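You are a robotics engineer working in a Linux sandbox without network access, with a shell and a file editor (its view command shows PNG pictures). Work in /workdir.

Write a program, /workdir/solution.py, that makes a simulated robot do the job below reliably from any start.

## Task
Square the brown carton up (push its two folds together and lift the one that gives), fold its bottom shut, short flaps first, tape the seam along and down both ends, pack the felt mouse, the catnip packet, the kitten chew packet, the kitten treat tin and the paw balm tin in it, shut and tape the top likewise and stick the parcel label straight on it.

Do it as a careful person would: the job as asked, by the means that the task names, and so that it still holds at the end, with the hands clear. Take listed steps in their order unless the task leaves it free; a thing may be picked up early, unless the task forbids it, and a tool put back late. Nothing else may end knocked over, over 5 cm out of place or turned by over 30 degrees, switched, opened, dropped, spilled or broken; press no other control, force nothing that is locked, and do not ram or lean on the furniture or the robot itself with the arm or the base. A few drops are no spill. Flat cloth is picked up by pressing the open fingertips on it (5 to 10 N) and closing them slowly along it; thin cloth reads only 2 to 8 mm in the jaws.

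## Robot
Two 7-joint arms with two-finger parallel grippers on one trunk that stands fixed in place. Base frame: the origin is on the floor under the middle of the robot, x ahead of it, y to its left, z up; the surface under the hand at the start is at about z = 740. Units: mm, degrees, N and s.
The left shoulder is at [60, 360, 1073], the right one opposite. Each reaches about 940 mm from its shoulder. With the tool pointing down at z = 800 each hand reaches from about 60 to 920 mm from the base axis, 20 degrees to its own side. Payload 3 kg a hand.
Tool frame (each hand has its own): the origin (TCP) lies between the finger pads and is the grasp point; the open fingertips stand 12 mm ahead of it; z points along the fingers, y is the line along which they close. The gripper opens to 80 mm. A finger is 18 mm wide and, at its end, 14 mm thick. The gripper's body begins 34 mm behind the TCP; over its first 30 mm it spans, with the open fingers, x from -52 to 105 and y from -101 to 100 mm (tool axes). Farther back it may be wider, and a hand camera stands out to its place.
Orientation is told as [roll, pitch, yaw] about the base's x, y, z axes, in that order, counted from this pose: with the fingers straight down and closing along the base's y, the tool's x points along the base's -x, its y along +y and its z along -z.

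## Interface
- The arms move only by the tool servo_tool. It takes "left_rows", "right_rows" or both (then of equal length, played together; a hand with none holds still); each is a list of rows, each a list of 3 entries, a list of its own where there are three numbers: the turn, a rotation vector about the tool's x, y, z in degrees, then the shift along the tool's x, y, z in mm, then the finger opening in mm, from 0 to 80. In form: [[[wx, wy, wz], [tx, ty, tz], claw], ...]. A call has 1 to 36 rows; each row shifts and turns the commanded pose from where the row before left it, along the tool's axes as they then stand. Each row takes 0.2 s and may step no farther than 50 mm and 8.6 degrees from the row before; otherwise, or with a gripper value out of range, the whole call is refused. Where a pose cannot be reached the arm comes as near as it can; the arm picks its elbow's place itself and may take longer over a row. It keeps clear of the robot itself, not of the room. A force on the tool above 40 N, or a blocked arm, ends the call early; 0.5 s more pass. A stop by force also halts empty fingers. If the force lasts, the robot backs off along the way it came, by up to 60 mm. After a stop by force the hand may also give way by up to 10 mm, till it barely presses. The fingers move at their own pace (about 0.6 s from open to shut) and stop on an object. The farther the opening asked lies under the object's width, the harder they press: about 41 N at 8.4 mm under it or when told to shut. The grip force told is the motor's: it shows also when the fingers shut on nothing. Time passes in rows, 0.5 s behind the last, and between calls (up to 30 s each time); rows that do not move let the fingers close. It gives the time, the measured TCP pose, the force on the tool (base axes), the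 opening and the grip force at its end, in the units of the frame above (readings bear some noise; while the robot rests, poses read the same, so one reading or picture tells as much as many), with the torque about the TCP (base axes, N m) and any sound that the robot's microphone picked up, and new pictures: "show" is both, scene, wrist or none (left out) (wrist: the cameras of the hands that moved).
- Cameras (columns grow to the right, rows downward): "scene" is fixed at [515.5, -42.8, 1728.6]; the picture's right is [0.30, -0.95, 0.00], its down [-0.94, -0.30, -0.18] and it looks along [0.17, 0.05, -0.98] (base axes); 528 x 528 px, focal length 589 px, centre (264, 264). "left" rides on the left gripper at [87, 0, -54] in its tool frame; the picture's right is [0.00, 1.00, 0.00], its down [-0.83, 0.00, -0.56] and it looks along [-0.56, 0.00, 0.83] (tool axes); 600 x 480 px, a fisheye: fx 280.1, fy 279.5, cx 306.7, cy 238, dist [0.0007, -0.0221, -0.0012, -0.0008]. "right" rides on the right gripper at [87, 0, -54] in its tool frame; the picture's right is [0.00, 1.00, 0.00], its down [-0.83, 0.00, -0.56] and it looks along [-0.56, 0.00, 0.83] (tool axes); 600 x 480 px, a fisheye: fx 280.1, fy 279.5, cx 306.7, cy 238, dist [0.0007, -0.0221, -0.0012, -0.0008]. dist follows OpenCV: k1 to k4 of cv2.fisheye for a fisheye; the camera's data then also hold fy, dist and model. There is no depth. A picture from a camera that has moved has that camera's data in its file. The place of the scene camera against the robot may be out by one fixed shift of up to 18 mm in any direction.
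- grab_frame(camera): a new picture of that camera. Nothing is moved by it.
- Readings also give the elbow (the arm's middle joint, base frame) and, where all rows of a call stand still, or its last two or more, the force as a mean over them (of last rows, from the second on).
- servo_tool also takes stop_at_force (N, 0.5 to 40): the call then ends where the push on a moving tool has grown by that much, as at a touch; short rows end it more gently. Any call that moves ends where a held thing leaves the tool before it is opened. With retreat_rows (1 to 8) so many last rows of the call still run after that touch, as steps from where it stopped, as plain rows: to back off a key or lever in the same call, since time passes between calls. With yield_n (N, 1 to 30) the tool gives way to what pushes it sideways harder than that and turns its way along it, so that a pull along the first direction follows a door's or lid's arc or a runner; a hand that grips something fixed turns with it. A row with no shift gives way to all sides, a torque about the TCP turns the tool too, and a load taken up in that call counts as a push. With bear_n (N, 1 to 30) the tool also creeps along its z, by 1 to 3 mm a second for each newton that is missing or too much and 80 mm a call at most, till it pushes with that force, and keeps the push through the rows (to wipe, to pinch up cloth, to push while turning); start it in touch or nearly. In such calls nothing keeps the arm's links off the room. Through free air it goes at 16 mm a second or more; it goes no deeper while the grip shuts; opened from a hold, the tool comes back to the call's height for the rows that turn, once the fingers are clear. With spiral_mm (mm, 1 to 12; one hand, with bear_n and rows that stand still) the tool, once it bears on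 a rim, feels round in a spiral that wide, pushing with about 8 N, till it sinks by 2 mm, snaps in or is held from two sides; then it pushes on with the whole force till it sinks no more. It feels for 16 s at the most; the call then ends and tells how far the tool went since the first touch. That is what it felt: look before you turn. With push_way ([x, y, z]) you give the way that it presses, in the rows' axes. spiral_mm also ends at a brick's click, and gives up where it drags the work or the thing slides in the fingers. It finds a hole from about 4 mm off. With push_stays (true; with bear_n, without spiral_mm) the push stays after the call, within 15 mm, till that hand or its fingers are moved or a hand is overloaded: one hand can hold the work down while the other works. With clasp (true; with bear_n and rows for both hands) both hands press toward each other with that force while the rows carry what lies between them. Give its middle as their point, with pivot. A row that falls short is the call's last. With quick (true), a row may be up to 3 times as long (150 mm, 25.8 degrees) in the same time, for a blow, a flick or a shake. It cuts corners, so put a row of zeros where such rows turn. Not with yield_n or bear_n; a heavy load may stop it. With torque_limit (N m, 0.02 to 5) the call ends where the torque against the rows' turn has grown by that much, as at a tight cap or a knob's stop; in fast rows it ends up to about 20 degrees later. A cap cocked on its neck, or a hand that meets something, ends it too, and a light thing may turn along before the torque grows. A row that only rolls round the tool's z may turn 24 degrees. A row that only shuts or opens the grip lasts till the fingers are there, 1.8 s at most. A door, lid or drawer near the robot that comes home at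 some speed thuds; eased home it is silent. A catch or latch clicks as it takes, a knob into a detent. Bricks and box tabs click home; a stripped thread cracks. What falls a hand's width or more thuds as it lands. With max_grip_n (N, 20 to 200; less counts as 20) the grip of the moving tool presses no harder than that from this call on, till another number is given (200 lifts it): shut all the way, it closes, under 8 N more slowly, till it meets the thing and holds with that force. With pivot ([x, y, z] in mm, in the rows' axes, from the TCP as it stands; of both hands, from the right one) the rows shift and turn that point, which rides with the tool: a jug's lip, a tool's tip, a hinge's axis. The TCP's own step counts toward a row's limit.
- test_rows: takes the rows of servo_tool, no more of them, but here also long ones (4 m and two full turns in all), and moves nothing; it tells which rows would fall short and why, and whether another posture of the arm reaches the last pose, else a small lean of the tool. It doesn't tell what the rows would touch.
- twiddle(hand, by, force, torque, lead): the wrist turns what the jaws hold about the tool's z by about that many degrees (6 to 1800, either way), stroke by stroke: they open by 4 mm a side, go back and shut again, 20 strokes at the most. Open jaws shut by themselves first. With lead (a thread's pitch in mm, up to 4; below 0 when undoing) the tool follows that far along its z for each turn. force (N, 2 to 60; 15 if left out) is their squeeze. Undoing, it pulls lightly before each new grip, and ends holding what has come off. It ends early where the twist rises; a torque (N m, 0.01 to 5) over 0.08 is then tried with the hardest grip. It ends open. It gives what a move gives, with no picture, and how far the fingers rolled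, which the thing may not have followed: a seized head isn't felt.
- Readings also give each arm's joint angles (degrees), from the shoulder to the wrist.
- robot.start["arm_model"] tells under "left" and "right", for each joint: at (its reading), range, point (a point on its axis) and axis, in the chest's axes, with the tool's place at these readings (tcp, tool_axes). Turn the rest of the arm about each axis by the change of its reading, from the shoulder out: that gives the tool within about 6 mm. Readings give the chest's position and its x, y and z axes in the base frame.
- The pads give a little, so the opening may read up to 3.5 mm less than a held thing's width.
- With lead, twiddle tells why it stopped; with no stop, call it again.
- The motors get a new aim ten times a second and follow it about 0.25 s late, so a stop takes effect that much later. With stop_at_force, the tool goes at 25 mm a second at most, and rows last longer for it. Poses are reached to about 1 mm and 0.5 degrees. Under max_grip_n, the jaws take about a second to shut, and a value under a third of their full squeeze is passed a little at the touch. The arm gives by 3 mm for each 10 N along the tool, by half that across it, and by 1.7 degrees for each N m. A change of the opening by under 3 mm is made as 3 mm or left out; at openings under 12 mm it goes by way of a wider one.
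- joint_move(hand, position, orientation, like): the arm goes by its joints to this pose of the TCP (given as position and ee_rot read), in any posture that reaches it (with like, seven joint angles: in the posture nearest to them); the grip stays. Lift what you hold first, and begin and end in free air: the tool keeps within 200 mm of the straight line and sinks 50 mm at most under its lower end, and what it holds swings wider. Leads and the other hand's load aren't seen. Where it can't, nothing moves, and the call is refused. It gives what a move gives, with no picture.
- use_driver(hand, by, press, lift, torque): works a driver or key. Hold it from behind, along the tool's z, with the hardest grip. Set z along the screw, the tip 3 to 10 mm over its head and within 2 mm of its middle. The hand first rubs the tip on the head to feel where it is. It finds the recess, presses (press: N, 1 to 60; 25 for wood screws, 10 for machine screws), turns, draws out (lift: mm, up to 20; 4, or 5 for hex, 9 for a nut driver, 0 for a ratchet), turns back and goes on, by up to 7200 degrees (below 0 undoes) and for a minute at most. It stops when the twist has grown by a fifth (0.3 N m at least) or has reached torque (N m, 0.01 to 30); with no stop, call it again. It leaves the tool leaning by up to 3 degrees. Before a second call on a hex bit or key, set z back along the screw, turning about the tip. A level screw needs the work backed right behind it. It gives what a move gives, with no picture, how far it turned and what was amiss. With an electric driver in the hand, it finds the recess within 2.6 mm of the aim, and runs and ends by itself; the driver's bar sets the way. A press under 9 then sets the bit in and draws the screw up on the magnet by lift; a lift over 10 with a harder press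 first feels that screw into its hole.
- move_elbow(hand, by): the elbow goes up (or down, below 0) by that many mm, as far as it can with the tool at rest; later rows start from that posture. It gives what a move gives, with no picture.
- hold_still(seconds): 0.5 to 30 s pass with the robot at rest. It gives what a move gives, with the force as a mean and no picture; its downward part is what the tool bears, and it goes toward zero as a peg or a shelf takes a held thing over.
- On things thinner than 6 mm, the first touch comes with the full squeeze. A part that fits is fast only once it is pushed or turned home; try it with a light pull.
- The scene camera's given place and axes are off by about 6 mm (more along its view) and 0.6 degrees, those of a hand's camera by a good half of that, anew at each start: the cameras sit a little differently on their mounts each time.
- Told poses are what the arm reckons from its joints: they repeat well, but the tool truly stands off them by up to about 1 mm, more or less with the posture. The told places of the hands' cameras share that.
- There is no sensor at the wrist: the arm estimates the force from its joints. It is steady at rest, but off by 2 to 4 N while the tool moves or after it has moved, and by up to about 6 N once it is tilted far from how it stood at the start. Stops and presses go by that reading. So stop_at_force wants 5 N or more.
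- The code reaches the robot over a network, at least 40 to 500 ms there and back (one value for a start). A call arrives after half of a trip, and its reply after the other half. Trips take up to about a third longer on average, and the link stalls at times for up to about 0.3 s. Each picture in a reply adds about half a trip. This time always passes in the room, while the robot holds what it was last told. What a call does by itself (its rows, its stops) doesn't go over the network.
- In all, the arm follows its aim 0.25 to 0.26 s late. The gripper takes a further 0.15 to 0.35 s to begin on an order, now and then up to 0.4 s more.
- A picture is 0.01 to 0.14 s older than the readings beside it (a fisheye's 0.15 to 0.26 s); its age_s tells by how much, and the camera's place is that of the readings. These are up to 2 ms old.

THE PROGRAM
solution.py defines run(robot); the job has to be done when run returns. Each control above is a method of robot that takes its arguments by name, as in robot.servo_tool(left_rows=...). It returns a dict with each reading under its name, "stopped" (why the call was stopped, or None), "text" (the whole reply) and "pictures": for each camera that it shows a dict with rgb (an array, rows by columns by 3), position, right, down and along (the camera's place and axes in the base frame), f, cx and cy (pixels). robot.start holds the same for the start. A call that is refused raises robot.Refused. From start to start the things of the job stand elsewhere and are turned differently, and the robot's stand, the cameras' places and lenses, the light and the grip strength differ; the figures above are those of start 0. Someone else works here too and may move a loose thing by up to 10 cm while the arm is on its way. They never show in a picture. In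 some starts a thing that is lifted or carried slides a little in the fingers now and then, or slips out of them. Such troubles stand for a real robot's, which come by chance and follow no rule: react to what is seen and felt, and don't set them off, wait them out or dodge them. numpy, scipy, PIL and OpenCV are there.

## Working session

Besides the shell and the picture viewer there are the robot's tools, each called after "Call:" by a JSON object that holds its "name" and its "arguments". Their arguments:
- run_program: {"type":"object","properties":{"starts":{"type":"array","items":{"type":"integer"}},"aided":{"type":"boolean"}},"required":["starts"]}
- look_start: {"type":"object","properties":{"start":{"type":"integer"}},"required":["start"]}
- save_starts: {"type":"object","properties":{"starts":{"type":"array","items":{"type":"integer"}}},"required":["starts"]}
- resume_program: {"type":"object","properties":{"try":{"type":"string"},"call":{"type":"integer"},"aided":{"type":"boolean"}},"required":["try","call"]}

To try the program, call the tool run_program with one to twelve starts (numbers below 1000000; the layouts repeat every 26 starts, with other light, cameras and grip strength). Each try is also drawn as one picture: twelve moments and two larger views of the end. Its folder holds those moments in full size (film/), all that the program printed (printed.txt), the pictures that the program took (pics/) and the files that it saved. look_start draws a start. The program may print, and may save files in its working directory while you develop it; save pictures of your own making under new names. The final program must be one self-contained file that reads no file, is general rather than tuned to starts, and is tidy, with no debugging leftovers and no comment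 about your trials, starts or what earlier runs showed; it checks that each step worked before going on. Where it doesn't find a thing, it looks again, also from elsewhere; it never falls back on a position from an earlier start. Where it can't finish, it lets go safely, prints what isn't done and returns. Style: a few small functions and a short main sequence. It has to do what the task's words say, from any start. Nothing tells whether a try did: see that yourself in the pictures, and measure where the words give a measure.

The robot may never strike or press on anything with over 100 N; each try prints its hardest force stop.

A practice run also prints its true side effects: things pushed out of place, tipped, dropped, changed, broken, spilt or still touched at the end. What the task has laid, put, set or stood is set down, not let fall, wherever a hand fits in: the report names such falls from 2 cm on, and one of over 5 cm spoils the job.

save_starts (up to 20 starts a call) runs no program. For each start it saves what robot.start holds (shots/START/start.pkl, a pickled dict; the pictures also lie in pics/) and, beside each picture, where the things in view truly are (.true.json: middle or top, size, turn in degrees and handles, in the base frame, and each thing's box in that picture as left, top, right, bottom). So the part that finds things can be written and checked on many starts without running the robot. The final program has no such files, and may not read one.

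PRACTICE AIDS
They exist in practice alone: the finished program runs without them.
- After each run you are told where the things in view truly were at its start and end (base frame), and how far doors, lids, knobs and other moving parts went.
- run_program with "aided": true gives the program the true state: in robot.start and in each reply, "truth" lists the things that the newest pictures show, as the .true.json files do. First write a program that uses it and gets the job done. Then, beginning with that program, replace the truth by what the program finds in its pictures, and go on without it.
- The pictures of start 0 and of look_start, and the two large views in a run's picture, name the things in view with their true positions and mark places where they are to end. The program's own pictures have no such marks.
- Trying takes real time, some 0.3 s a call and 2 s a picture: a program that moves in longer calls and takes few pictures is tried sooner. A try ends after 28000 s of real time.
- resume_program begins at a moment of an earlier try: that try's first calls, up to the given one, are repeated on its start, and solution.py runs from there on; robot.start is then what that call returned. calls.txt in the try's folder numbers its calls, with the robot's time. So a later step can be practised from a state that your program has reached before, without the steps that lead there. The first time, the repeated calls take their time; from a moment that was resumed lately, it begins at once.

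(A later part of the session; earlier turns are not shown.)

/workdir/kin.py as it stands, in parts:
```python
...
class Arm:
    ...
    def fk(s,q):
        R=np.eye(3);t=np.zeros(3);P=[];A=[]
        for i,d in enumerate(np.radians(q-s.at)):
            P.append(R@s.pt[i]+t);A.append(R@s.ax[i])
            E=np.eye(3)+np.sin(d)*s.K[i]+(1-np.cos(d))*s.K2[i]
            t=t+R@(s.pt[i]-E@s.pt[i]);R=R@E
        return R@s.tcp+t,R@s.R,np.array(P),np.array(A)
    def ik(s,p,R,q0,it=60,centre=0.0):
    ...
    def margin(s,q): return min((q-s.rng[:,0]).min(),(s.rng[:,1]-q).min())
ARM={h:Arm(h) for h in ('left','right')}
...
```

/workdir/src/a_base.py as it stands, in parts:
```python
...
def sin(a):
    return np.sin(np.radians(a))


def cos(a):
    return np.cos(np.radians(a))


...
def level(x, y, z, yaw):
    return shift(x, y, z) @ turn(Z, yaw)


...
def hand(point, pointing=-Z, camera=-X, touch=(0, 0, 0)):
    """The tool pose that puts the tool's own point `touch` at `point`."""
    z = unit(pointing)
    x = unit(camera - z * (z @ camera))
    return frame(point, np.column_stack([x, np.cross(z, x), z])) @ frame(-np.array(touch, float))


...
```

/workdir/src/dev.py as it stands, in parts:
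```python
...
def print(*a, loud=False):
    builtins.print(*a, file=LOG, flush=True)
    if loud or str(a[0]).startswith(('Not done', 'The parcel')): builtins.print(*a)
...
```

```bash
cd /workdir && cat src/e_pack.py; cat b.sh rs.py ed.py kin.py
```

```text
# The goods. A thing's frame lies in the middle of its top, x along its length.
Good = namedtuple('Good', 'name shape colour length width height grip_along grip_depth squeeze row pitch lean push_to top', defaults=[None])
PINK, GREEN, ORANGE = ((0.14, 0.28), (0.6, 0.62)), ((-2, -0.5), (-0.34, 0.2)), ((0.18, -1), (0.6, -0.1))
PURPLE, YELLOW = ((-0.1, 0.6), (0.35, 2)), ((-0.3, -2), (0.1, -0.38))
GOODS = (Good('felt mouse', 'soft', PINK, 68, 28, 25, 0, 8, 28, -1, 0, 0, 58),
         Good('catnip packet', 'block', GREEN, 84, 44, 32, 8, 5, 4, -1, 0, 26, -58),
         Good('kitten chew packet', 'block', ORANGE, 74, 50, 34, 7, 6, 4, -1, 8, 0, 0),
         Good('kitten treat tin', 'round', PURPLE, 50, 50, 42, 3, 11, 5, 1, 12, 25, -52),
         Good('paw balm tin', 'round', YELLOW, 42, 42, 28, 3, 7, 5, 1, 12, 0, 0))
BOARD, FLOOR, SHOULDER = 750.0, -84.5, (60, 360, 1073)
LOOKOUTS = [hand(place, -Z, camera) for place, camera in (
    ((760, 250, 990), -X), ((620, 130, 990), Y), ((820, 300, 990), X), ((560, 330, 1020), X), ((720, 440, 990), Y),
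    ((700, 380, 990), -Y), ((740, 0, 1020), -X), ((760, 0, 1020), X))]


def goods_board(label):
    return label @ shift(117, -42, -90), (170, 110, 15)


def good_block(good):
    return good.top @ shift(z=-good.height / 2), np.array([good.length, good.width, good.height]) / 2


def good_model(good, z, eye, x, y, yaw):
    middle, half = good_block(good._replace(top=level(x, y, z, yaw)))
    if good.shape == 'block':
        return solid((middle, half))
    radius, end, lying = half[0] + 0.5, half.min(), good.width < good.length
    middle = middle @ turn(X, 90 * lying)
    middle = middle @ turn(Z, np.angle(apply(inverse(middle), eye) @ (1, 1j, 0), deg=True))
    lid = (end - 8, radius) if lying else (end, radius - 2)
    rings = [ring(middle @ shift(z=z), size, 30) for z, size in ((end, radius + 0.5), lid, (-end, radius))]
    sides = apply(middle, grid((0,), (-radius, radius), (-end, end))).reshape(2, 2, 3)
    return np.vstack(rings + [sides]), [(middle, (radius * cos(a) - 1, radius * sin(a) - 1, end)) for a in (15, 45, 75)]


def fit_good(view, good, guess, base):
    """The thing near a guess, how well its edges fit there and how much of it shows its colour."""
    offsets = (grid((-15, 0, 15), (-15, 0, 15), (0, 90)) if good.shape == 'block'
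               else grid((0,), (0,), range(0, 360, 15)) if good.width < good.height else grid((-8, 8), (-8, 8), (0,)))
    model = partial(good_model, good, base + good.height, view.place)
    (x, y, yaw), quality = best_fit([view], model, around(guess, offsets), (6, 6, 7))
    good = good._replace(top=level(x, y, base + good.height, yaw))
    middle, half = good_block(good)
    return good, quality, view.shows(good.colour, apply(middle, half * grid(*[np.linspace(-0.7, 0.7, 5)] * 3))).mean()


def spot_good(view, good, label):
    """The thing as it stands, or lies on its side, on its board or on the table. The mouse is told by its colour alone.

    As glare may hide a colour, a thing that was seen before is also sought where it was then."""
    patches = [(patch, base) for base in (BOARD, TABLE) for patch in view.patches(good.colour, base + 0.6 * good.height)[:6]
               if patch[0] > 465 and -300 < patch[1] < 510 and patch[3] < 130 and np.linalg.norm(patch[:2] - view.place[:2]) < 360
               and (gap([(*patch[:2], TABLE)], [goods_board(label)]) < 0) == (base == BOARD)]
    if good.shape == 'soft':
        return next((good._replace(top=level(*patch[:2], base + good.height, patch[2]))
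                     for patch, base in patches if 55 < patch[3] < 85 and 20 < patch[4] < 40), None)
    if good.top is not None:
        patches.append((spot(good.top), good.top[2, 3] - good.height))
    best, least = None, 0.12
    for way in (good, good._replace(width=good.height, height=good.width)):
        for patch, base in patches:
            seen, quality, share = fit_good(view, way, patch[:3], base)
            quality *= (1 if share > 0.33 else 0.7 * (good.top is not None)) * (0.85 if way.width < way.height else 1)
            FITS.append((int(way.width < way.height), *np.round(spot(seen.top)).astype(int).tolist(), round(float(quality), 2), round(float(share), 1)))  # DEV
            if quality > least:
                best, least = seen, quality
    QUALITY[0] = least  # DEV
    return best


def things_about(arms, goods, label):
    """The blocks of the label's feeder and of those goods that the left hand sees."""
    view = look(arms, 'left')
    seen = [spot_good(view, good, label) for good in goods]
    return [good_block(good) for good in seen if good] + [(label, (60, 42, 8)), feeder_model(*spot(label))[1][1]]


def carton_blocks(box):
    return [(box, (114, 89, 93)), (box @ shift(y=HALF_W) @ turn(X, OPEN[3]) @ shift(z=45), (112, 10, 45))]


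def overreach(pose):
    """By how much the left wrist would lie too far from its shoulder."""
    arm = apply(inverse(pose), SHOULDER) + 207 * Z
    return max(0, np.hypot(arm[2], np.hypot(*arm[:2]) - 88) - 710)


@cache
def swept(opening):
    """The outline of the hand on its way to the tool's origin."""
    return np.vstack([hand_outline(shift(z=-back), opening) for back in (0, 18, 45, 85, 130)])


def strain(pose):
    """How awkward a pose is for the left arm."""
    twist = abs((heading(pose) + 50) % 360 - 180)
    folded = max(0, 340 - np.linalg.norm(apply(pose, -337 * Z) - SHOULDER))
    return twist / 20 + 5 * max(0, twist - 150) + 10 * overreach(pose) + folded


def grip_pose(good, yaw, askew, roll=0, pitch=0):
    middle = good.top @ turn(Z, yaw) @ shift(good.grip_along, 0, -good.grip_depth)
    return middle @ turn(Z, askew) @ turn(X, roll) @ turn(Y, pitch) @ hand((0, 0, 0), -Z, X)


def choose_grip(good, blocks):
    """The grip that is in reach, keeps the hand clear on its way and is least askew: its pose, its opening and how clear it keeps."""
    def cost(angles):
        grip = grip_pose(good, *angles)
        outline = apply(grip, swept(opening(angles[1])))
        return (10 * max(0, 7 - gap(outline, blocks)) + np.linalg.norm(angles[1:] - (0, 0, good.pitch))
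                + 200 * (outline[:, 2].min() < good.top[2, 3] - good.height) + strain(grip))

    def opening(askew):
        return min(80, good.width + 22 + abs(askew) / 2 * (good.shape != 'soft'))

    if good.length == good.width:
        choices = grid(range(0, 360, 15), (0,), (-14, -7, 0, 7, 14), range(-42, 43, 6))
    else:
        choices = grid((0, 180), range(-30, 31, 10), range(-25, 26, 5), (-40, -30, -20, -10, 0, 12, 20, 28, 40))
        blocks = blocks + [good_block(good)] * (good.shape != 'soft')
    best = min(choices, key=cost)
    grip, wide = grip_pose(good, *best), opening(best[1])
    print('   choice', best, round(gap(apply(grip, swept(wide)), blocks)), good.top[:3, 3], good.height)  # DEV
    return grip, wide, gap(apply(grip, swept(wide)), blocks)


def push_clear(arms, good, blocks):
    """Push a thing that the hand cannot get round to where it can, with shut fingers from behind."""
    def on_way(points, way):
        return np.vstack([points + part * way for part in (0, 0.25, 0.5, 0.75, 1)])

    def cost(way):
        return (np.linalg.norm(way) / 10 + 5 * max(0, 7 - max(gap(outline + way, blocks) for outline in grips))
                + max(0, 5 - gap(on_way(rim, way), blocks)) + 2 * max(0, abs(good.top[0, 3] + way[0] - 690) - 140))

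    grips = [apply(grip_pose(good, yaw, askew), swept(good.width + 22)) for yaw in (0, 180) for askew in (-20, 0, 20)]
    rim = apply(good.top, grid(np.linspace(-0.5, 0.5, 5), (-0.4, 0, 0.4), (1,)) * (good.length, good.width, 7 - good.height))
    plans = []
    for side, slant in grid(range(0, 360, 90), (-24, -12, 0, 12, 24)):
        track = good.top @ turn(Z, side + slant)
        price, far = min((cost(far * track[:3, 0]) + abs(slant) / 5, far) for far in range(24, 133, 12))
        behind, push = np.hypot(good.length * cos(side + slant), good.width * sin(side + slant)) / 2 + 26, (far + 12) * track[:3, 0]
        for yaw, askew, lean in grid(range(0, 360, 90), (-12, 0, 12), range(-32, 33, 8)) if price < 50 else ():
            start = track @ shift(-behind, 0, 10 - good.height) @ turn(Z, yaw + askew) @ turn(Y, lean) @ hand((0, 0, 0), -Z, X, TIP)
            room = gap(np.vstack([on_way(hand_outline(start, 0), way) for way in (push, 120 * Z)]), blocks)
            plans.append((price + 8 * max(0, 7 - room) + strain(start) / 4 + abs(askew) / 4 + abs(lean) / 12, start, push))
    if not plans:
        raise Trouble('there is no room round the ' + good.name)
    _, start, push = min(plans, key=lambda plan: plan[0])
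    print('   push', _, push, heading(start), start[:3, 2], gap(np.vstack([on_way(hand_outline(start, 0), way) for way in (push, 120 * Z)]), blocks))  # DEV
    arms.nudge(left=max(0, 990 - arms.aim['left'][2, 3]) * Z)
    arms.travel('left', shift(z=220) @ start, 0)
    arms.go(20, left=shift(z=70) @ start)
    arms.move(6, feel=7, left=start)
    show(arms, 'behind %s' % start[:3, 3], ('left',), q=True)  # DEV
    arms.move(5, feel=8, left=frame(push) @ arms.aim['left'])
    show(arms, 'pushed', ('left',), q=True)  # DEV
    arms.go(20, left=[frame(z * Z - 4 * unit(push)) @ arms.aim['left'] for z in (0, 220)])


def search(arms, good, label):
    for place in LOOKOUTS:
        arms.travel('left', place, 80)
        seen = spot_good(look(arms, 'left'), good, label)
        report(arms, good.name, seen and seen.top)  # DEV
        if seen:
            return seen
    raise Trouble('the %s cannot be found' % good.name)


def pick(arms, good, label, blocks):
    """Take the thing up, and tell how it lay."""
    def see(seen):
        return find(arms, good.name, lambda views: spot_good(views[0], seen, label), ('left',))

    def hover(seen):
        grip, opening, room = choose_grip(seen, blocks)
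        above = shift(-1.3 * overreach(grip @ shift(z=-130))) @ grip @ shift(z=-130)
        high = shift(min(0, 790 - above[0, 3]), 0, 985 - above[2, 3]) @ above
        if np.linalg.norm(swing(inverse(above) @ arms.aim['left'])) + np.linalg.norm((above - arms.aim['left'])[:3, 3]) > 40:
            arms.nudge(left=max(0, 970 - arms.aim['left'][2, 3]) * Z + min(0, 790 - arms.aim['left'][0, 3]) * X)
            arms.travel('left', high, opening)
        arms.go(left=(above, opening))
        return grip, room, [above, high]

    for pushes_left in (2, 1, 0):
        seen = home_in(search(arms, good, label), hover, see, lambda seen: seen.top)
        grip, room, way_up = hover(seen)
        if room > 2.5 or not pushes_left:
            break
        push_clear(arms, seen, blocks)
    arms.go(left=grip @ shift(z=-45))
    if arms.move(12, feel=10, left=grip):
        raise Trouble('the hand met something on its way to the ' + good.name)
    for width in (seen.width, seen.height):
        if not arms.holds('left') or arms.claw['left'] > seen.width:
            arms.jaws('left', max(0, width - good.squeeze), grip=20)
    print('   grip', arms.width('left'), arms.last['left_grip_force'])  # DEV
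    if not arms.holds('left') or arms.width('left') > max(seen.width, seen.height) + 6:
        raise Trouble('the %s is not well in the fingers' % good.name)
    arms.move(10, left=grip @ shift(z=-40))
    arms.move(25, left=way_up)
    return seen


def inside(box, good, height, lean=0.0, x=0.0):
    """The hand in a thing's row. It only fits into the carton lengthwise and in the middle, with its camera over the other row."""
    aside = np.interp(height, (12, 27, 36), (0, 4, 10))
    tilt = turn(Y, lean) @ shift(z=-67) @ turn(X, good.row * good.pitch)
    return box @ shift(x, good.row * (22.5 + 0.85 * good.pitch) + aside, height + 67 * cos(lean)) @ tilt @ hand((0, 0, 0), -Z, -good.row * Y)


def put_in(arms, good, box):
    """Lower the thing till it stands, and let go. If it touches too soon, it is tried once more after a new look."""
    rest = FLOOR + max(26 if good.row < 0 else 31, (good.height - good.grip_depth) * cos(good.lean) + good.width / 2 * sin(good.lean))
    x = 0 if good.lean else 4
    arms.travel('left', inside(box, good, 150), step=25)
    for highest in (rest + 12, -10):
        box = confirm_box(arms, box, OPEN, ('left',))
        way = [inside(box, good, height) for height in (130, 60, 36, 27, 12, 0)]
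        arms.go(left=way[0])
        if not arms.move(12, feel=8, left=way[1:] + [inside(box, good, max(-20, rest + 22), good.lean), inside(box, good, rest + 12, good.lean, x)]):
            arms.move(2, feel=5, left=inside(box, good, rest, good.lean, x))
        show(arms, 'rest %.1f' % (rest + box[2, 3]), ('left',), q=True)  # DEV
        if not arms.holds('left'):
            raise Trouble('the %s has slipped' % good.name)
        if (arms.pose('left') - box)[2, 3] < highest:
            arms.jaws('left', max(good.width, arms.width('left')) + 8)
            arms.move(20, left=inside(box, good, max(-20, rest + 26), good.lean))
            return box
        arms.move(15, left=[pose for pose in way[::-1] if pose[2, 3] > arms.aim['left'][2, 3]] + [inside(box, good, 150)])
        box = see_box(arms, box, OPEN, ('left',)).frame
    raise Trouble('the %s does not go into the carton' % good.name)


def make_room(arms, good, box):
    """Put the shut fingers down beside the thing, and push it to its end of the carton by opening them."""
    opening, (lean, first, last) = 2 * (abs(good.push_to) - 18), (26, 0, 4) if good.push_to > 0 else (0, 4, -4)
    arms.move(left=[(inside(box, good, -15, lean, first), 0)] * 2)
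    if not arms.move(8, feel=8, left=inside(box, good, FLOOR + 29, lean, first)):
        arms.move(left=[(inside(box, good, FLOOR + 29, lean * (1 - part), first + (last - first) * part), part * opening) for part in np.linspace(0.1, 1, 10)])
        show(arms, 'swept', ('left',), q=True)  # DEV
        arms.move(left=(inside(box, good, FLOOR + 29), opening - 20))


def lies_in(arms, work, good):
    """Look into the carton from above the thing's own row, then from above the other, and tell whether the thing is there."""
    for row in (good.row, -good.row):
        arms.travel('left', inside(work.carton.frame, good._replace(row=row), 150), 80)
        work.carton = see_box(arms, work.carton.frame, OPEN, ('left',))._replace(skew=None)
        packed(arms, work.carton.frame)  # DEV
        points = apply(work.carton.frame, grid(range(-110, 111, 2), range(-85, 86, 2), (FLOOR + good.height,)))
        area = 4 * look(arms, 'left').shows(good.colour, points, points).sum()
        print('   in box', good.name, area)  # DEV
        if area > 180:
            return True
    return False


def pack(good, arms, work):
    arms.go(right=hand((640, -480, 1080), -Z, -Y))
    if good.name in work.touched and lies_in(arms, work, good):
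        return
    work.touched.add(good.name)
    arms.travel('left', LOOKOUTS[0], 80)
    blocks = things_about(arms, [other for other in GOODS if other.name not in work.touched], work.label)
    beside_table = (shift(0, 420, -35) @ work.label, (500, 200, 100))
    blocks += carton_blocks(work.carton.frame) + [goods_board(shift(z=-2) @ work.label), beside_table]
    good = pick(arms, good, work.label, blocks)
    box = put_in(arms, good, work.carton.frame)
    if good.push_to:
        make_room(arms, good, box)
    arms.move(20, left=[inside(box, good, height) for height in (-15, 0, 12, 27, 36, 60)])
    arms.move(left=inside(box, good, 150))
    if not lies_in(arms, work, good):
        raise Trouble('the %s is not in the carton' % good.name)


cat src/a_base.py src/dev.py $(ls src/[b-y]_*.py) ${1:-src/z_main.py} > solution.py; python3 -c "import ast;ast.parse(open('solution.py').read())"
#!/usr/bin/env python3
# rs.py run count [extra.py] -> solution.py that goes on from that step's checkpoint
import sys,base64,os
d=open('runs/%s/ck%s.pkl'%(sys.argv[1].replace('_','_start'),sys.argv[2]),'rb').read()
s=open('src/z_main.py').read()
s=s.replace("    while steps and insist","""    import base64; name, state, arms.camera_offset, arms.claw = pickle.loads(base64.b64decode(%r))
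    vars(work).update(state)
    if 'carton' in state: work.carton = Carton(*state['carton'])
    if 'tube' in state: work.tube = Tube(*state['tube'])
    steps = steps[[n for n, _ in steps].index(name):][:%s]
    while steps and insist"""%(base64.b64encode(d),os.environ.get('N','99')))
if len(sys.argv)>3: s+='\n'+open(sys.argv[3]).read()
open('t_x.py','w').write(s); os.system('sh b.sh t_x.py')
def sub(f,a,b):
    f='src/'+f+'.py'; s=open(f).read(); assert s.count(a)==1,(f,a,s.count(a)); open(f,'w').write(s.replace(a,b))
def cut(f,a,b,new):
    f='src/'+f+'.py'; s=open(f).read(); i=s.index(a); j=s.index(b,i+1) if b else len(s); open(f,'w').write(s[:i]+new+s[j:])
import numpy as np, pickle
from scipy.spatial.transform import Rotation as Rot
AM=pickle.load(open('/workdir/shots/0/start.pkl','rb'))['arm_model']
CH=np.array([0,0,1073.])
def skew(a): return np.array([[0,-a[2],a[1]],[a[2],0,-a[0]],[-a[1],a[0],0]])
class Arm:
    def __init__(s,h):
        m=AM[h]; s.at=np.array(m['at']); s.rng=np.array(m['range']); s.pt=np.array(m['point'])+CH; s.ax=np.array(m['axis']); s.ax/=np.linalg.norm(s.ax,axis=1)[:,None]
        s.tcp=np.array(m['tcp'])+CH; u,_,vt=np.linalg.svd(np.array(m['tool_axes']).T); s.R=u@vt; s.K=[skew(a) for a in s.ax]; s.K2=[k@k for k in s.K]
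    def fk(s,q):
        R=np.eye(3);t=np.zeros(3);P=[];A=[]
        for i,d in enumerate(np.radians(q-s.at)):
            P.append(R@s.pt[i]+t);A.append(R@s.ax[i])
            E=np.eye(3)+np.sin(d)*s.K[i]+(1-np.cos(d))*s.K2[i]
            t=t+R@(s.pt[i]-E@s.pt[i]);R=R@E
        return R@s.tcp+t,R@s.R,np.array(P),np.array(A)
    def ik(s,p,R,q0,it=60,centre=0.0):
        q=np.array(q0,float); mid=s.rng.mean(1); half=(s.rng[:,1]-s.rng[:,0])/2
        for k in range(it):
            a,B,P,A=s.fk(q); e=np.r_[(p-a)/300,Rot.from_matrix(R@B.T).as_rotvec()]
            if np.linalg.norm(e)<2e-4 and (centre==0 or k>it-10): break
            J=np.vstack([np.cross(A,a-P).T/300,A.T]); Ji=J.T@np.linalg.inv(J@J.T+1e-4*np.eye(6))
            dq=Ji@e
            if centre and k<it-10: dq+=(np.eye(7)-Ji@J)@(-centre*((q-mid)/half)**5)
            dq=np.degrees(dq); dq*=min(1,15/(np.abs(dq).max()+1e-9)); q=np.clip(q+dq,s.rng[:,0],s.rng[:,1])
        a,B,P,A=s.fk(q)
        return q,np.linalg.norm(p-a)+300*Rot.from_matrix(R@B.T).magnitude()
    def margin(s,q): return min((q-s.rng[:,0]).min(),(s.rng[:,1]-q).min())
ARM={h:Arm(h) for h in ('left','right')}
if __name__=='__main__':
    print(ARM['left'].fk(np.array([11.2, 46.9, 11.5, 100.0, -14.8, 34.7, -58.5]))[:2]); print(ARM['right'].fk(np.array([3.2, 38.7, 0.7, 112.5, -1.1, 28.5, -85.3]))[:2])
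```

```bash
cd /workdir && grep -n "STEP #440" -A40 runs/093_start59/log.txt | cut -c1-220 | head -70; ls runs/093_start59 | grep -v "^v\|^ck" ; ls runs/093_start59/film
```

```text
207:STEP #440 t=951 stick the label on
208-SEE 52 #443 t=960 label [582.2 346.4  -0.3] q0.43 err [-0.8 -0.6] 
209-   #447 NOTE the left forearm leant on something, up to 13 N
210-   #447 NOTE stopped in row 5 (left hand): the arm was blocked (forearm on something outside); the commanded pose is now the measured one
211-FAILED #447 t=972 the hand met something on its way to the label | take_label:1315 < label_box:1365
212-end #447 t=972 l[507.9 346.6 834.4] F[ 2.4 -1.  -0.2] w41 q[ -98   76   72  155 -142   53  -14] r[ 681.  -399.4 1001.6] F[-0.2 -0.9 -0.3] w80 q[-37  20  37 107 -14  58 -84]
213-SEE 53 #450 t=972 failed None q0.00 err  
214-While trying to stick the label on: the hand met something on its way to the label.
215-   #452 NOTE the left forearm leant on something, up to 4 N
216-   #453 NOTE the left forearm leant on something, up to 6 N
217-STEP #455 t=990 stick the label on
218-SEE 54 #458 t=995 label [582.3 346.8  -0.5] q0.44 err [-0.7 -0.2] 
219-   #462 NOTE the left forearm leant on something, up to 13 N
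220-   #462 NOTE stopped in row 6 (left hand): the arm was blocked (forearm on something outside); the commanded pose is now the measured one
221-FAILED #462 t=1006 the hand met something on its way to the label | take_label:1315 < label_box:1365
222-end #462 t=1006 l[514.8 348.2 835.9] F[ 3.  -1.  -0.9] w41 q[ -98   77   73  154 -141   53  -15] r[ 680.5 -400.7 1000.5] F[ 0.5 -0.9  0.9] w80 q[-17  17  14 107  -5  56 -90]
223-SEE 55 #465 t=1006 failed None q0.00 err  
224-While trying to stick the label on: the hand met something on its way to the label.
225-   #466 NOTE the left forearm leant on something, up to 10 N
226-   #467 NOTE the left forearm leant on something, up to 11 N
227-   #468 NOTE the left forearm leant on something, up to 11 N
228-   #469 NOTE the left forearm leant on something, up to 9 N
229-STEP #470 t=1023 stick the label on
230-SEE 56 #473 t=1029 label [582.9 346.8  -0.4] q0.44 err [-0.1 -0.2] 
231-   #477 NOTE the left forearm leant on something, up to 18 N
232-   #477 NOTE stopped in row 6 (left hand): the arm was blocked (forearm on something outside); the commanded pose is now the measured one
233-FAILED #477 t=1040 the hand met something on its way to the label | take_label:1315 < label_box:1365
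234-end #477 t=1040 l[516.8 347.7 835.3] F[1.  0.3 0.2] w40 q[ -98   77   72  153 -141   52  -14] r[ 679.5 -400.  1000.6] F[-1.2  0.2 -0.4] w80 q[-16  17  13 108  -4  56 -91]
235-SEE 57 #480 t=1040 failed None q0.00 err  
236-While trying to stick the label on: the hand met something on its way to the label.
237-   #481 NOTE the left forearm leant on something, up to 13 N
238-   #482 NOTE the left forearm leant on something, up to 13 N
239-   #483 NOTE the left forearm leant on something, up to 13 N
240-   #484 NOTE the left forearm leant on something, up to 12 N
241-STEP #485 t=1056 stick the label on
242-SEE 58 #488 t=1062 label [582.2 347.3   0. ] q0.44 err [-0.8  0.3] 
243-   #492 NOTE the left forearm leant on something, up to 11 N
244-   #492 NOTE stopped in row 7 (left hand): the arm was blocked (forearm on something outside); the commanded pose is now the measured one
245-FAILED #492 t=1072 the hand met something on its way to the label | take_label:1315 < label_box:1365
246-end #492 t=1072 l[519.7 346.8 835.5] F[ 2.1 -0.9  2.1] w40 q[ -97   77   73  153 -141   53  -14] r[ 680.  -399.4 1000.5] F[-0.5 -0.4  0.2] w80 q[-15  17  12 107  -4  57 -91]
247-SEE 59 #495 t=1072 failed None q0.00 err  
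calls.txt
film
film.png
log.txt
pics
printed.txt
solution.py
00_0s.png
01_58s.png
02_111s.png
03_161s.png
04_227s.png
05_327s.png
06_506s.png
07_698s.png
08_868s.png
09_973s.png
10_1107s.png
11_1190s.png
```

```bash
cd /workdir && for s in 53 54 56 61; do echo == $s; grep -n "stick the label" -A22 runs/093_start$s/log.txt | cut -c1-230; done
```

```text
== 53
279:STEP #573 t=1204 stick the label on
280-SEE 77 #576 t=1213 label [582.6 346.5  -0.2] q0.45 err [-0.4 -0.5] 
281-   #580 NOTE the left forearm leant on something, up to 20 N
282-pinch #581 t=1227 l[535.1 346.5 840.8] F[ 0.5 -0.2  5.2] w8
283-pinch #582 t=1228 l[535.2 346.5 840.9] F[0.7 0.2 5.4] w7
284-pinch #583 t=1230 l[535.2 346.5 841. ] F[0.7 0.  5.4] w7
285-   #584 NOTE stopped in row 4 (left hand): the held thing left the tool; the commanded pose is now the measured one
286-pinch #584 t=1231 l[542.8 346.9 857.3] F[ 0.7 -3.3 -1.9] w0
287-pinch #585 t=1233 l[549.8 346.5 875.2] F[-1.4 -0.8 -0.5] w0
288-pinch #586 t=1236 l[579.4 346.4 929.7] F[ 0.4 -2.  -1.1] w0
289-SEE 78 #590 t=1241 carton [ 628.7 -129.1  -18.9   -2.4   90.2   89.5   88.8   89.7] q0.18 err [ 0.7  1.4 -0.9 -0.4] bt90 ft90 lt90 rb89 rt90 
290-held -0.8 #598 t=1265 l[ 575.1 -155.2  861.8] F[-1.4 -0.6 -4.2] w0 q[ -10   77   74  102 -122   64   -3] r[ 659.9 -184.2  850.1] F[-1.  -0.2  4.4] w44 q[ -21   52   44   88  -20   74 -136]
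291-dabbed #605 t=1292 l[ 620.4  177.1 1012.8] F[-2.1 -2.9 -1.6] w14 q[ -69   69   94  133 -106   53  -31] r[ 568.8 -156.   854.1] F[-0.1  0.2 -0.4] w44 q[ -23   28   44  126  -32   38 -118]
292-peek labelled [ 627.  -128.6  -18.    -2. ] (array([ -1.4, -40.9,   0.7]), np.float64(0.0), 0) l F[-2.  -2.6 -1.8] w14.4 r F[-0.1  2.1 -0.5] w44.1
293-SEE 79 #607 t=1294 labelled None q0.00 err  
294-SEE 80 #608 t=1294 label on the carton [ 614.  -166.8  -18.5] q0.46 err [1.  0.2] 
295-SEE 81 #609 t=1294 carton [ 626.7 -128.6  -18.6   -2.    89.8   89.4   90.5   91.6] q0.23 err [-0.3  0.  -0.6 -0. ] bt90 ft90 lt89 rb89 rt89 
296-   label at 0.20522415289065066 -40.320935536186255 0.057322262051345524
297-The parcel is done.
== 54
214:STEP #459 t=852 stick the label on
215-SEE 56 #462 t=859 label [586.6 251.6  -1.1] q0.47 err [-0.4 -0.4] 
216-pinch #467 t=871 l[543.3 251.7 846.6] F[ 4.3 -3.  19.8] w2
217-pinch #468 t=872 l[543.3 251.8 846.7] F[ 4.4 -2.4 20. ] w2
218-pinch #469 t=873 l[543.2 251.8 846.8] F[ 4.1 -2.1 20.1] w2
219-pinch #470 t=874 l[547.  252.  857.6] F[-1.3 -0.5 -2.8] w0
220-pinch #471 t=876 l[554.3 252.2 875.4] F[-3.1 -0.5 -2.1] w0
221-pinch #472 t=879 l[583.1 251.3 930.9] F[-2.4 -0.1 -3.1] w0
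222-SEE 57 #476 t=883 carton [ 627.8 -133.3  -19.2   -2.    90.    89.5   88.6   88.4] q0.16 err [0.4 0.  0.8 0.4] bt90 fb90 ft90 lb89 lt90 
223-held -0.8 #484 t=905 l[ 574.4 -158.9  864.4] F[-2.4  1.4 -0.8] w0 q[   5   52   48  100 -104   40    5] r[ 657.5 -190.1  850.1] F[-3.  -0.4  2.9] w44 q[ -22   51   44   90  -19   72 -135]
224-dabbed #491 t=931 l[ 630.1  172.1 1013.2] F[-1.3  0.7 -1.1] w14 q[-51  15  62 132 -71   4 -35] r[ 568.4 -156.3  853.9] F[-2.2  1.1 -1. ] w44 q[ -23   28   44  126  -32   38 -116]
225-peek labelled [ 627.4 -133.3  -20.    -2.4] (array([ -1.2, -41.6,   0.7]), np.float64(0.0), 0) l F[-1.   0.9 -1.2] w14.3 r F[-1.7  0.6 -0.6] w44.1
226-SEE 58 #493 t=932 labelled None q0.00 err  
227-SEE 59 #494 t=932 label on the carton [ 613.5 -172.6  -19.7] q0.49 err [ 1.5 -0.6] 
228-SEE 60 #495 t=932 carton [ 627.6 -133.5  -19.3   -1.7   90.4   89.7   89.2   91.1] q0.19 err [ 0.2 -0.2  0.7  0.7] bt90 fb90 ft90 lb89 lt89 
229-   label at -0.3783649373604021 -41.547481210018084 -0.35087471016313954
230-The parcel is done.
== 56
230:STEP #486 t=1055 stick the label on
231-SEE 61 #489 t=1064 label [582.3 297.2   0.2] q0.47 err [-0.7  0.2] 
232-   #491 tight left [ -26    9   31  147 -157   16   68] take_label
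233-pinch #494 t=1077 l[539.8 297.3 848. ] F[ 6.2  2.4 18.4] w0
234-pinch #495 t=1079 l[539.5 297.3 847.9] F[ 5.4  2.7 18.6] w1
235-pinch #496 t=1080 l[539.2 297.3 847.9] F[ 5.   2.9 18.6] w1
236-pinch #497 t=1082 l[543.2 297.2 857.9] F[-1.8  3.1 -2.5] w0
237-pinch #498 t=1084 l[550.1 297.1 875.8] F[-1.6  2.  -3.9] w0
238-pinch #499 t=1086 l[579.4 297.  931. ] F[-2.   0.3 -4.3] w0
239-SEE 62 #503 t=1091 carton [ 630.2 -133.5  -19.9   -2.1   89.8   89.    89.4   90.2] q0.16 err [ 0.6 -0.2  0.1  0.2] bt90 ft90 lb89 lt90 rt90 
240-held -0.9 #511 t=1115 l[ 576.1 -156.4  864.3] F[-1.  -1.5 -1.1] w0 q[ 17  45  32  99 -95  30   6] r[ 658.9 -189.4  850. ] F[-2.8  1.   7.3] w44 q[ -21   50   42   89  -18   72 -136]
241-dabbed #518 t=1142 l[ 633.  174. 1015.] F[-1.2  2.1 -3.3] w14 q[-33   9  45 136 -45  -2 -56] r[ 569.5 -156.5  853.5] F[-0.2 -0.6 -0.9] w44 q[ -21   27   42  126  -30   36 -118]
242-peek labelled [ 628.4 -133.3  -20.    -2.4] (array([ -0.6, -40.3,   0.7]), np.float64(0.0), 0) l F[-1.1  2.3 -3.3] w14.4 r F[ 0.9  0.1 -0.7] w43.9
243-SEE 63 #520 t=1144 labelled None q0.00 err  
244-SEE 64 #521 t=1144 label on the carton [ 615.9 -172.   -20.2] q0.47 err [ 1.9 -1. ] 
245-SEE 65 #522 t=1144 carton [ 628.9 -134.   -19.6   -1.9   90.    89.3   90.2   88.5] q0.23 err [ 0.5 -0.7  0.4  0.5] bt90 ft90 lb89 lt89 rt89 
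246-   label at 0.5581392370830827 -40.18720466247837 -0.5884576151561405
247-The parcel is done.
== 61
218:STEP #460 t=892 stick the label on
219-SEE 58 #463 t=899 label [633.6 346.   -0.4] q0.43 err [ 0.6 -1. ] 
220-pinch #468 t=911 l[585.1 345.8 843.1] F[-5.6 -3.3 13.5] w6
221-pinch #469 t=912 l[585.1 345.9 843.1] F[-5.2 -3.3 13.5] w6
222-pinch #470 t=913 l[585.2 345.9 843.1] F[-5.1 -3.3 13.5] w6
223-pinch #471 t=914 l[594.  346.5 856.8] F[-0.4 -3.1 -1.2] w0
224-pinch #472 t=916 l[600.4 346.6 874.4] F[-0.8 -2.6 -2.6] w0
225-pinch #473 t=919 l[629.9 345.9 929.9] F[-0.5 -2.9 -2.1] w0
226-SEE 59 #477 t=922 carton [ 618.3 -154.2  -19.8   -2.9   90.    90.3   89.4   90. ] q0.17 err [ -9.6 -20.1   0.2  -0.3] bt90 fb90 ft90 lb89 lt90 
227-held -0.2 #485 t=944 l[ 564.7 -179.1  865.8] F[ 0.9 -2.1 -1.3] w0 q[   7   54   49   98 -104   42    5] r[ 648.1 -210.4  850.6] F[ 2.2 -2.4  2.6] w44 q[ -26   49   45   94  -20   71 -136]
228-dabbed #492 t=969 l[ 619.6  151.9 1015.1] F[ 0.1 -2.2 -0.8] w14 q[-51  15  64 132 -73   6 -31] r[ 558.6 -179.   854. ] F[ 0.  -1.  -1.2] w44 q[ -27   26   45  130  -32   35 -118]
229-peek labelled [ 627.6 -133.4  -20.    -2.2] (array([  1.4, -64. ,   0.7]), np.float64(1.0), 1) l F[-0.1 -2.2 -0.8] w14.3 r F[ 0.2 -0.6 -0.7] w44.0
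230-SEE 60 #494 t=970 labelled None q0.00 err  
231-SEE 61 #495 t=970 label on the carton [ 607.6 -193.7  -19.4] q0.44 err [0.6 0.3] 
232-SEE 62 #496 t=970 carton [ 628.1 -132.3  -18.9   -1.6   89.9   89.3   87.7   89.2] q0.20 err [0.5 1.  1.1 0.6] bt90 fb90 ft90 lb89 lt89 
233-   label at 0.44153045113864664 -64.66919822310443 -0.5158841754536361
234-The parcel is done.
```

View /workdir/runs/093_start59/film/09_973s.png

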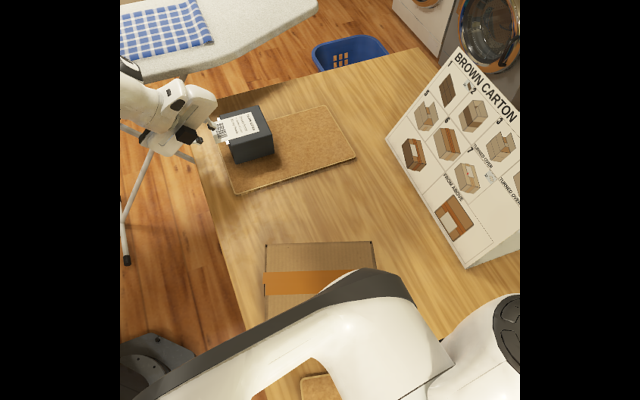

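```bash
cd /workdir && ls k*.py && cat k31.py | head -50; cat lp.py; cat ev.py | head -60; cat pv.py
```

```text
k.py
k1.py
k11.py
k12.py
k13.py
k14.py
k15.py
k16.py
k17.py
k18.py
k19.py
k2.py
k20.py
k21.py
k22.py
k23.py
k24.py
k25.py
k26.py
k27.py
k28.py
k29.py
k3.py
k30.py
k31.py
k4.py
k5.py
k6.py
k7.py
k8.py
k9.py
kin.py
from k25 import *
for after in (((-161.6,-10,35,-20),(-161.6,35,10,-105),(-60,90,0,-180)),((-161.6,-10,42,-25),(-161.6,35,20,-105),(-60,90,0,-180))):
  for yaw in (-22,-18):
    for z in (916.5,832.5):
        P=path(level(628,-134,z,yaw),after=after)[2:]; q,_=A.ik(P[0][:3,3],P[0][:3,:3],[-21,25,31,110,90,54,48])
        o=follow(q,P); print(yaw,z,*['%s%s'%(o[i][0],'!%d'%o[i][1] if o[i][1]>1 else '') for i in (4,6,7,8,9)])
L=ARM['left']
for x in (25,45,55):
  for z in (916.5,832.5):
    for dz in (0,60):
      P=level(628,-142,z,-22)@hand((x,0,dz),-Z,Y,TIP); print(x,z,dz,L.ik(P[:3,3],P[:3,:3],[32,53,14,59,-12,69,-64])[0].round())
import pickle, cv2, numpy as np, glob
def lp(f):
    d = pickle.load(open(f, 'rb'))
    for k, p in d['pics'].items():
        p['rgb'] = cv2.imdecode(p['rgb'], 1)
    return d
import sys
for f in ('a_base','b_eyes'): exec(open('src/%s.py'%f).read())
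from lp import *
import vis, time
np.set_printoptions(precision=1, suppress=True, linewidth=200)
def draw(view, model, numbers, crop=None, sc=1, col=(0,255,0), im=None):
    if im is None: im=cv2.resize(view.lens['rgb'],None,fx=sc,fy=sc,interpolation=cv2.INTER_CUBIC)
    edges,blocks=model(*numbers)
    for a,b in edges:
        P=a+np.linspace(0,1,int(np.linalg.norm(b-a)/(4/sc))+2)[:,None]*(b-a)
        for p in view.project(P)[view.sees(P,blocks)]:
            x,y=((p+.5)*sc-.5).round().astype(int); im[y:y+1+(sc<1.5),x:x+1+(sc<1.5)]=col
    if crop: im=im[int(crop[1]*sc):int(crop[3]*sc),int(crop[0]*sc):int(crop[2]*sc)]
    return im
CARD, FLAP, HALF_L, HALF_W, DEEP = 3.6, 86.5, 111.8, 86.8, 91.0
def calib(V):
    r=[fit([v],lambda *n:(apply(v.tool,pads(*n)[0]),()),(0,0,0),(5,5,5)) for v in V]
    return max(r,key=lambda a:a[1])[0]
def tbox(T):
    """true x, y, yaw, skew, rim, flaps of a standing carton"""
    c=T['brown carton']; yaw=(c['yaw']+90)%180-90; F=level(*c['centre'],yaw)
    W={k.split()[2]:apply(inverse(F),e['centre']) for k,e in T.items() if k.endswith('wall')}
    if 'back' in W: sk=np.degrees(np.arcsin(W['back'][0]/170)); 
    elif W: w=next(iter(W.values())); sk=np.degrees(np.arcsin((w[0]-np.sign(w[0])*111.8)/85))
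    else: sk=0
    mid=apply(F,(85*sin(sk),85*cos(sk)+1.8,0))
    return np.array([*mid[:2],yaw,sk]),c['centre'][2]+45.5
def tflaps(T):
    return {''.join(w[0] for w in k.split()[2:4]):int(e['now']) for k,e in T.items() if k.endswith('flap') and 'now' in e}
#!/usr/bin/env python3
# pv.py cols scale run:num:cam[:crop] ... -> v/a.png
import sys,os
from lp import *
fs=[]
for a in sys.argv[3:]:
    r,n,c,*crop=a.split(':'); f=glob.glob('runs/%s/v%03d_*.pkl'%(r.replace('_','_start'),int(n)))[0]
    o='v/%s_%s%s.png'%(r,n,c); cv2.imwrite(o,lp(f)['pics'][{'l':'left','r':'right','s':'scene'}[c]]['rgb'][...,::-1]); fs.append(o+''.join(':'+k for k in crop))
os.system('python3 m.py %s %s %s'%(sys.argv[1],sys.argv[2],' '.join(fs)))
```

```bash
cd /workdir && sed -n 440,450p runs/093_start59/calls.txt | cut -c1-250; cat > k32.py <<'E'
from kin import *
exec(open('src/a_base.py').read())
np.set_printoptions(precision=0,suppress=True,linewidth=200)
L=ARM['left']; rng=np.random.default_rng(0)
def sols(P,n=150):
    out=[]
    for _ in range(n):
        q,e=L.ik(P[:3,3],P[:3,:3],rng.uniform(*L.rng.T),it=80)
        if e<0.5 and L.margin(q)>3 and all(np.abs(q-o).max()>14 for o in out): out.append(q)
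    return sorted(out,key=lambda q:L.fk(q)[2][3][1])
if __name__=='__main__':
  for lab in ((583,347),(583,247),(633,347)):
    for cam in (Y,-Y):
        P=level(*lab,825,0)@hand((9-57,0,10),X*cos(50)-Z*sin(50),cam)
        print(lab,cam)
        for q in sols(P):
            if q[1]>-30: print('   ',q,'m',round(L.margin(q)),'elbow',L.fk(q)[2][3],'wrist',L.fk(q)[2][5])
E
python3 k32.py
```

```text
440 953.1 s grab_frame
441 956.7 s servo_tool
442 960.1 s servo_tool
443 960.5 s grab_frame
444 966.1 s joint_move
445 968.4 s servo_tool
446 970.1 s servo_tool
447 971.7 s servo_tool
448 972.1 s grab_frame
449 972.6 s grab_frame
450 973.1 s grab_frame
(583, 347) [0. 1. 0.]
    [  95.   69.  -72.  148.  139.   45. -169.] m 25 elbow [ 110.   50. 1161.] wrist [389. 261. 982.]
    [ 130.  -22. -136.  140. -156.   17.   52.] m 8 elbow [ 215.  453. 1345.] wrist [ 455.  401. 1038.]
    [ -62.   27.   55.  142. -150.   21.   39.] m 14 elbow [ 207.  495. 1332.] wrist [ 445.  415. 1029.]
    [ 114.  -30. -122.  142. -148.   22.   35.] m 16 elbow [ 203.  510. 1326.] wrist [ 441.  419. 1026.]
    [ -83.   50.   69.  146. -140.   35.    9.] m 24 elbow [ 168.  609. 1255.] wrist [ 413.  434. 1003.]
    [ -92.   71.   73.  149. -139.   49.  -10.] m 25 elbow [ 125.  670. 1151.] wrist [390. 434. 984.]
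    [ -98.   88.   72.  152. -142.   60.  -23.] m 11 elbow [  92.  685. 1059.] wrist [376. 428. 972.]
(583, 347) [-0. -1. -0.]
    [101.  84. -72. 150. 140.  54.  23.] m 15 elbow [  78.   34. 1080.] wrist [375. 266. 971.]
    [ 95.  68. -72. 148. 139.  44.  11.] m 25 elbow [ 112.   52. 1167.] wrist [390. 260. 983.]
    [ 89.  54. -70. 146. 140.  35.  -3.] m 24 elbow [ 144.   90. 1237.] wrist [405. 259. 996.]
    [ -40.   19.   36.  139. -161.   16. -120.] m 3 elbow [ 219.  429. 1350.] wrist [ 460.  391. 1043.]
    [ -58.   25.   51.  141. -152.   19. -136.] m 12 elbow [ 211.  478. 1338.] wrist [ 449.  410. 1033.]
    [ -78.   41.   66.  145. -142.   29. -161.] m 22 elbow [ 184.  572. 1289.] wrist [ 423.  430. 1012.]
    [ -86.   56.   71.  147. -139.   39. -177.] m 25 elbow [ 156.  631. 1228.] wrist [406. 435. 997.]
    [ -93.   73.   73.  150. -139.   50. -191.] m 18 elbow [ 122.  673. 1143.] wrist [389. 433. 983.]
(583, 247) [0. 1. 0.]
    [ 113.   86.  -71.  146.  134.   46. -140.] m 13 elbow [   9.   37. 1067.] wrist [358. 180. 957.]
    [ 103.   63.  -68.  142.  136.   29. -161.] m 28 elbow [  70.   55. 1191.] wrist [380. 164. 975.]
    [  36.   18.  -22.  135. -159.   12.   85.] m 5 elbow [ 217.  284. 1349.] wrist [ 469.  255. 1050.]
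    [-144.  -18.  158.  135. -159.   12.   85.] m 5 elbow [ 217.  285. 1350.] wrist [ 469.  255. 1050.]
    [   7.   16.    5.  137. -149.   15.   67.] m 15 elbow [ 226.  334. 1353.] wrist [ 464.  281. 1046.]
    [ -34.   21.   42.  141. -139.   23.   47.] m 25 elbow [ 234.  410. 1345.] wrist [ 451.  307. 1035.]
    [ -67.   49.   71.  146. -134.   45.   18.] m 28 elbow [ 231.  567. 1259.] wrist [ 422.  331. 1011.]
    [ -80.   83.   75.  150. -141.   67.   -6.] m 16 elbow [ 195.  657. 1089.] wrist [395. 334. 987.]
(583, 247) [-0. -1. -0.]
    [116.  94. -71. 147. 135.  51.  46.] m 5 elbow [  -6.   44. 1024.] wrist [354. 186. 953.]
    [ 94.  48. -63. 139. 143.  19.   0.] m 21 elbow [ 117.   95. 1256.] wrist [402. 159. 993.]
    [ -23.   19.   33.  140. -142.   21. -127.] m 22 elbow [ 232.  386. 1350.] wrist [ 456.  300. 1039.]
    [ 149.  -20. -141.  140. -140.   22. -131.] m 15 elbow [ 233.  402. 1347.] wrist [ 453.  305. 1036.]
    [ -38.   23.   46.  141. -138.   25. -135.] m 26 elbow [ 234.  421. 1342.] wrist [ 449.  310. 1033.]
    [ -56.   33.   62.  143. -135.   33. -149.] m 29 elbow [ 236.  490. 1316.] wrist [ 437.  322. 1023.]
    [ -69.   53.   72.  146. -134.   47. -165.] m 28 elbow [ 229.  581. 1245.] wrist [ 419.  332. 1008.]
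    [ -76.   71.   75.  149. -137.   59. -178.] m 25 elbow [ 212.  637. 1157.] wrist [405. 335. 996.]
    [ -81.   86.   75.  150. -142.   69. -188.] m 13 elbow [ 190.  660. 1073.] wrist [392. 334. 986.]
(633, 347) [0. 1. 0.]
    [  89.   74.  -72.  140.  136.   46. -164.] m 25 elbow [ 143.   50. 1135.] wrist [433. 262. 978.]
    [  82.   57.  -68.  138.  135.   35. -178.] m 29 elbow [ 176.   91. 1218.] wrist [449. 259. 991.]
    [  72.   44.  -60.  135.  139.   25. -193.] m 16 elbow [ 203.  146. 1274.] wrist [ 467.  261. 1006.]
    [ -38.   25.   34.  131. -153.   14.   49.] m 11 elbow [ 244.  446. 1329.] wrist [ 503.  405. 1036.]
    [ 134.  -28. -139.  132. -148.   16.   41.] m 16 elbow [ 240.  469. 1323.] wrist [ 496.  413. 1031.]
    [ -78.   55.   68.  138. -135.   36.    2.] m 29 elbow [ 193.  616. 1227.] wrist [454. 435. 996.]
    [ -89.   83.   74.  142. -137.   55.  -19.] m 16 elbow [ 145.  675. 1091.] wrist [430. 430. 975.]
(633, 347) [-0. -1. -0.]
    [ 91.  78. -73. 141. 136.  49.  19.] m 21 elbow [ 135.   45. 1113.] wrist [430. 264. 975.]
    [ 80.  53. -66. 137. 136.  32.  -2.] m 28 elbow [ 184.  105. 1235.] wrist [454. 259. 995.]
    [ 63.  35. -52. 133. 144.  19. -26.] m 20 elbow [ 221.  192. 1302.] wrist [ 481.  268. 1018.]
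    [ -37.   25.   33.  130. -153.   13. -130.] m 11 elbow [ 245.  443. 1330.] wrist [ 504.  403. 1037.]
    [ 141.  -26. -146.  131. -152.   14. -132.] m 12 elbow [ 244.  448. 1328.] wrist [ 502.  405. 1036.]
    [ -52.   30.   46.  133. -145.   18. -145.] m 19 elbow [ 236.  488. 1317.] wrist [ 491.  419. 1026.]
    [ -78.   55.   67.  138. -135.   36. -178.] m 29 elbow [ 194.  615. 1228.] wrist [455. 435. 996.]
    [ -87.   76.   73.  141. -136.   50. -195.] m 14 elbow [ 156.  668. 1124.] wrist [435. 432. 979.]
    [ -91.   91.   74.  143. -139.   60. -205.] m 4 elbow [ 131.  678. 1047.] wrist [424. 427. 970.]
```

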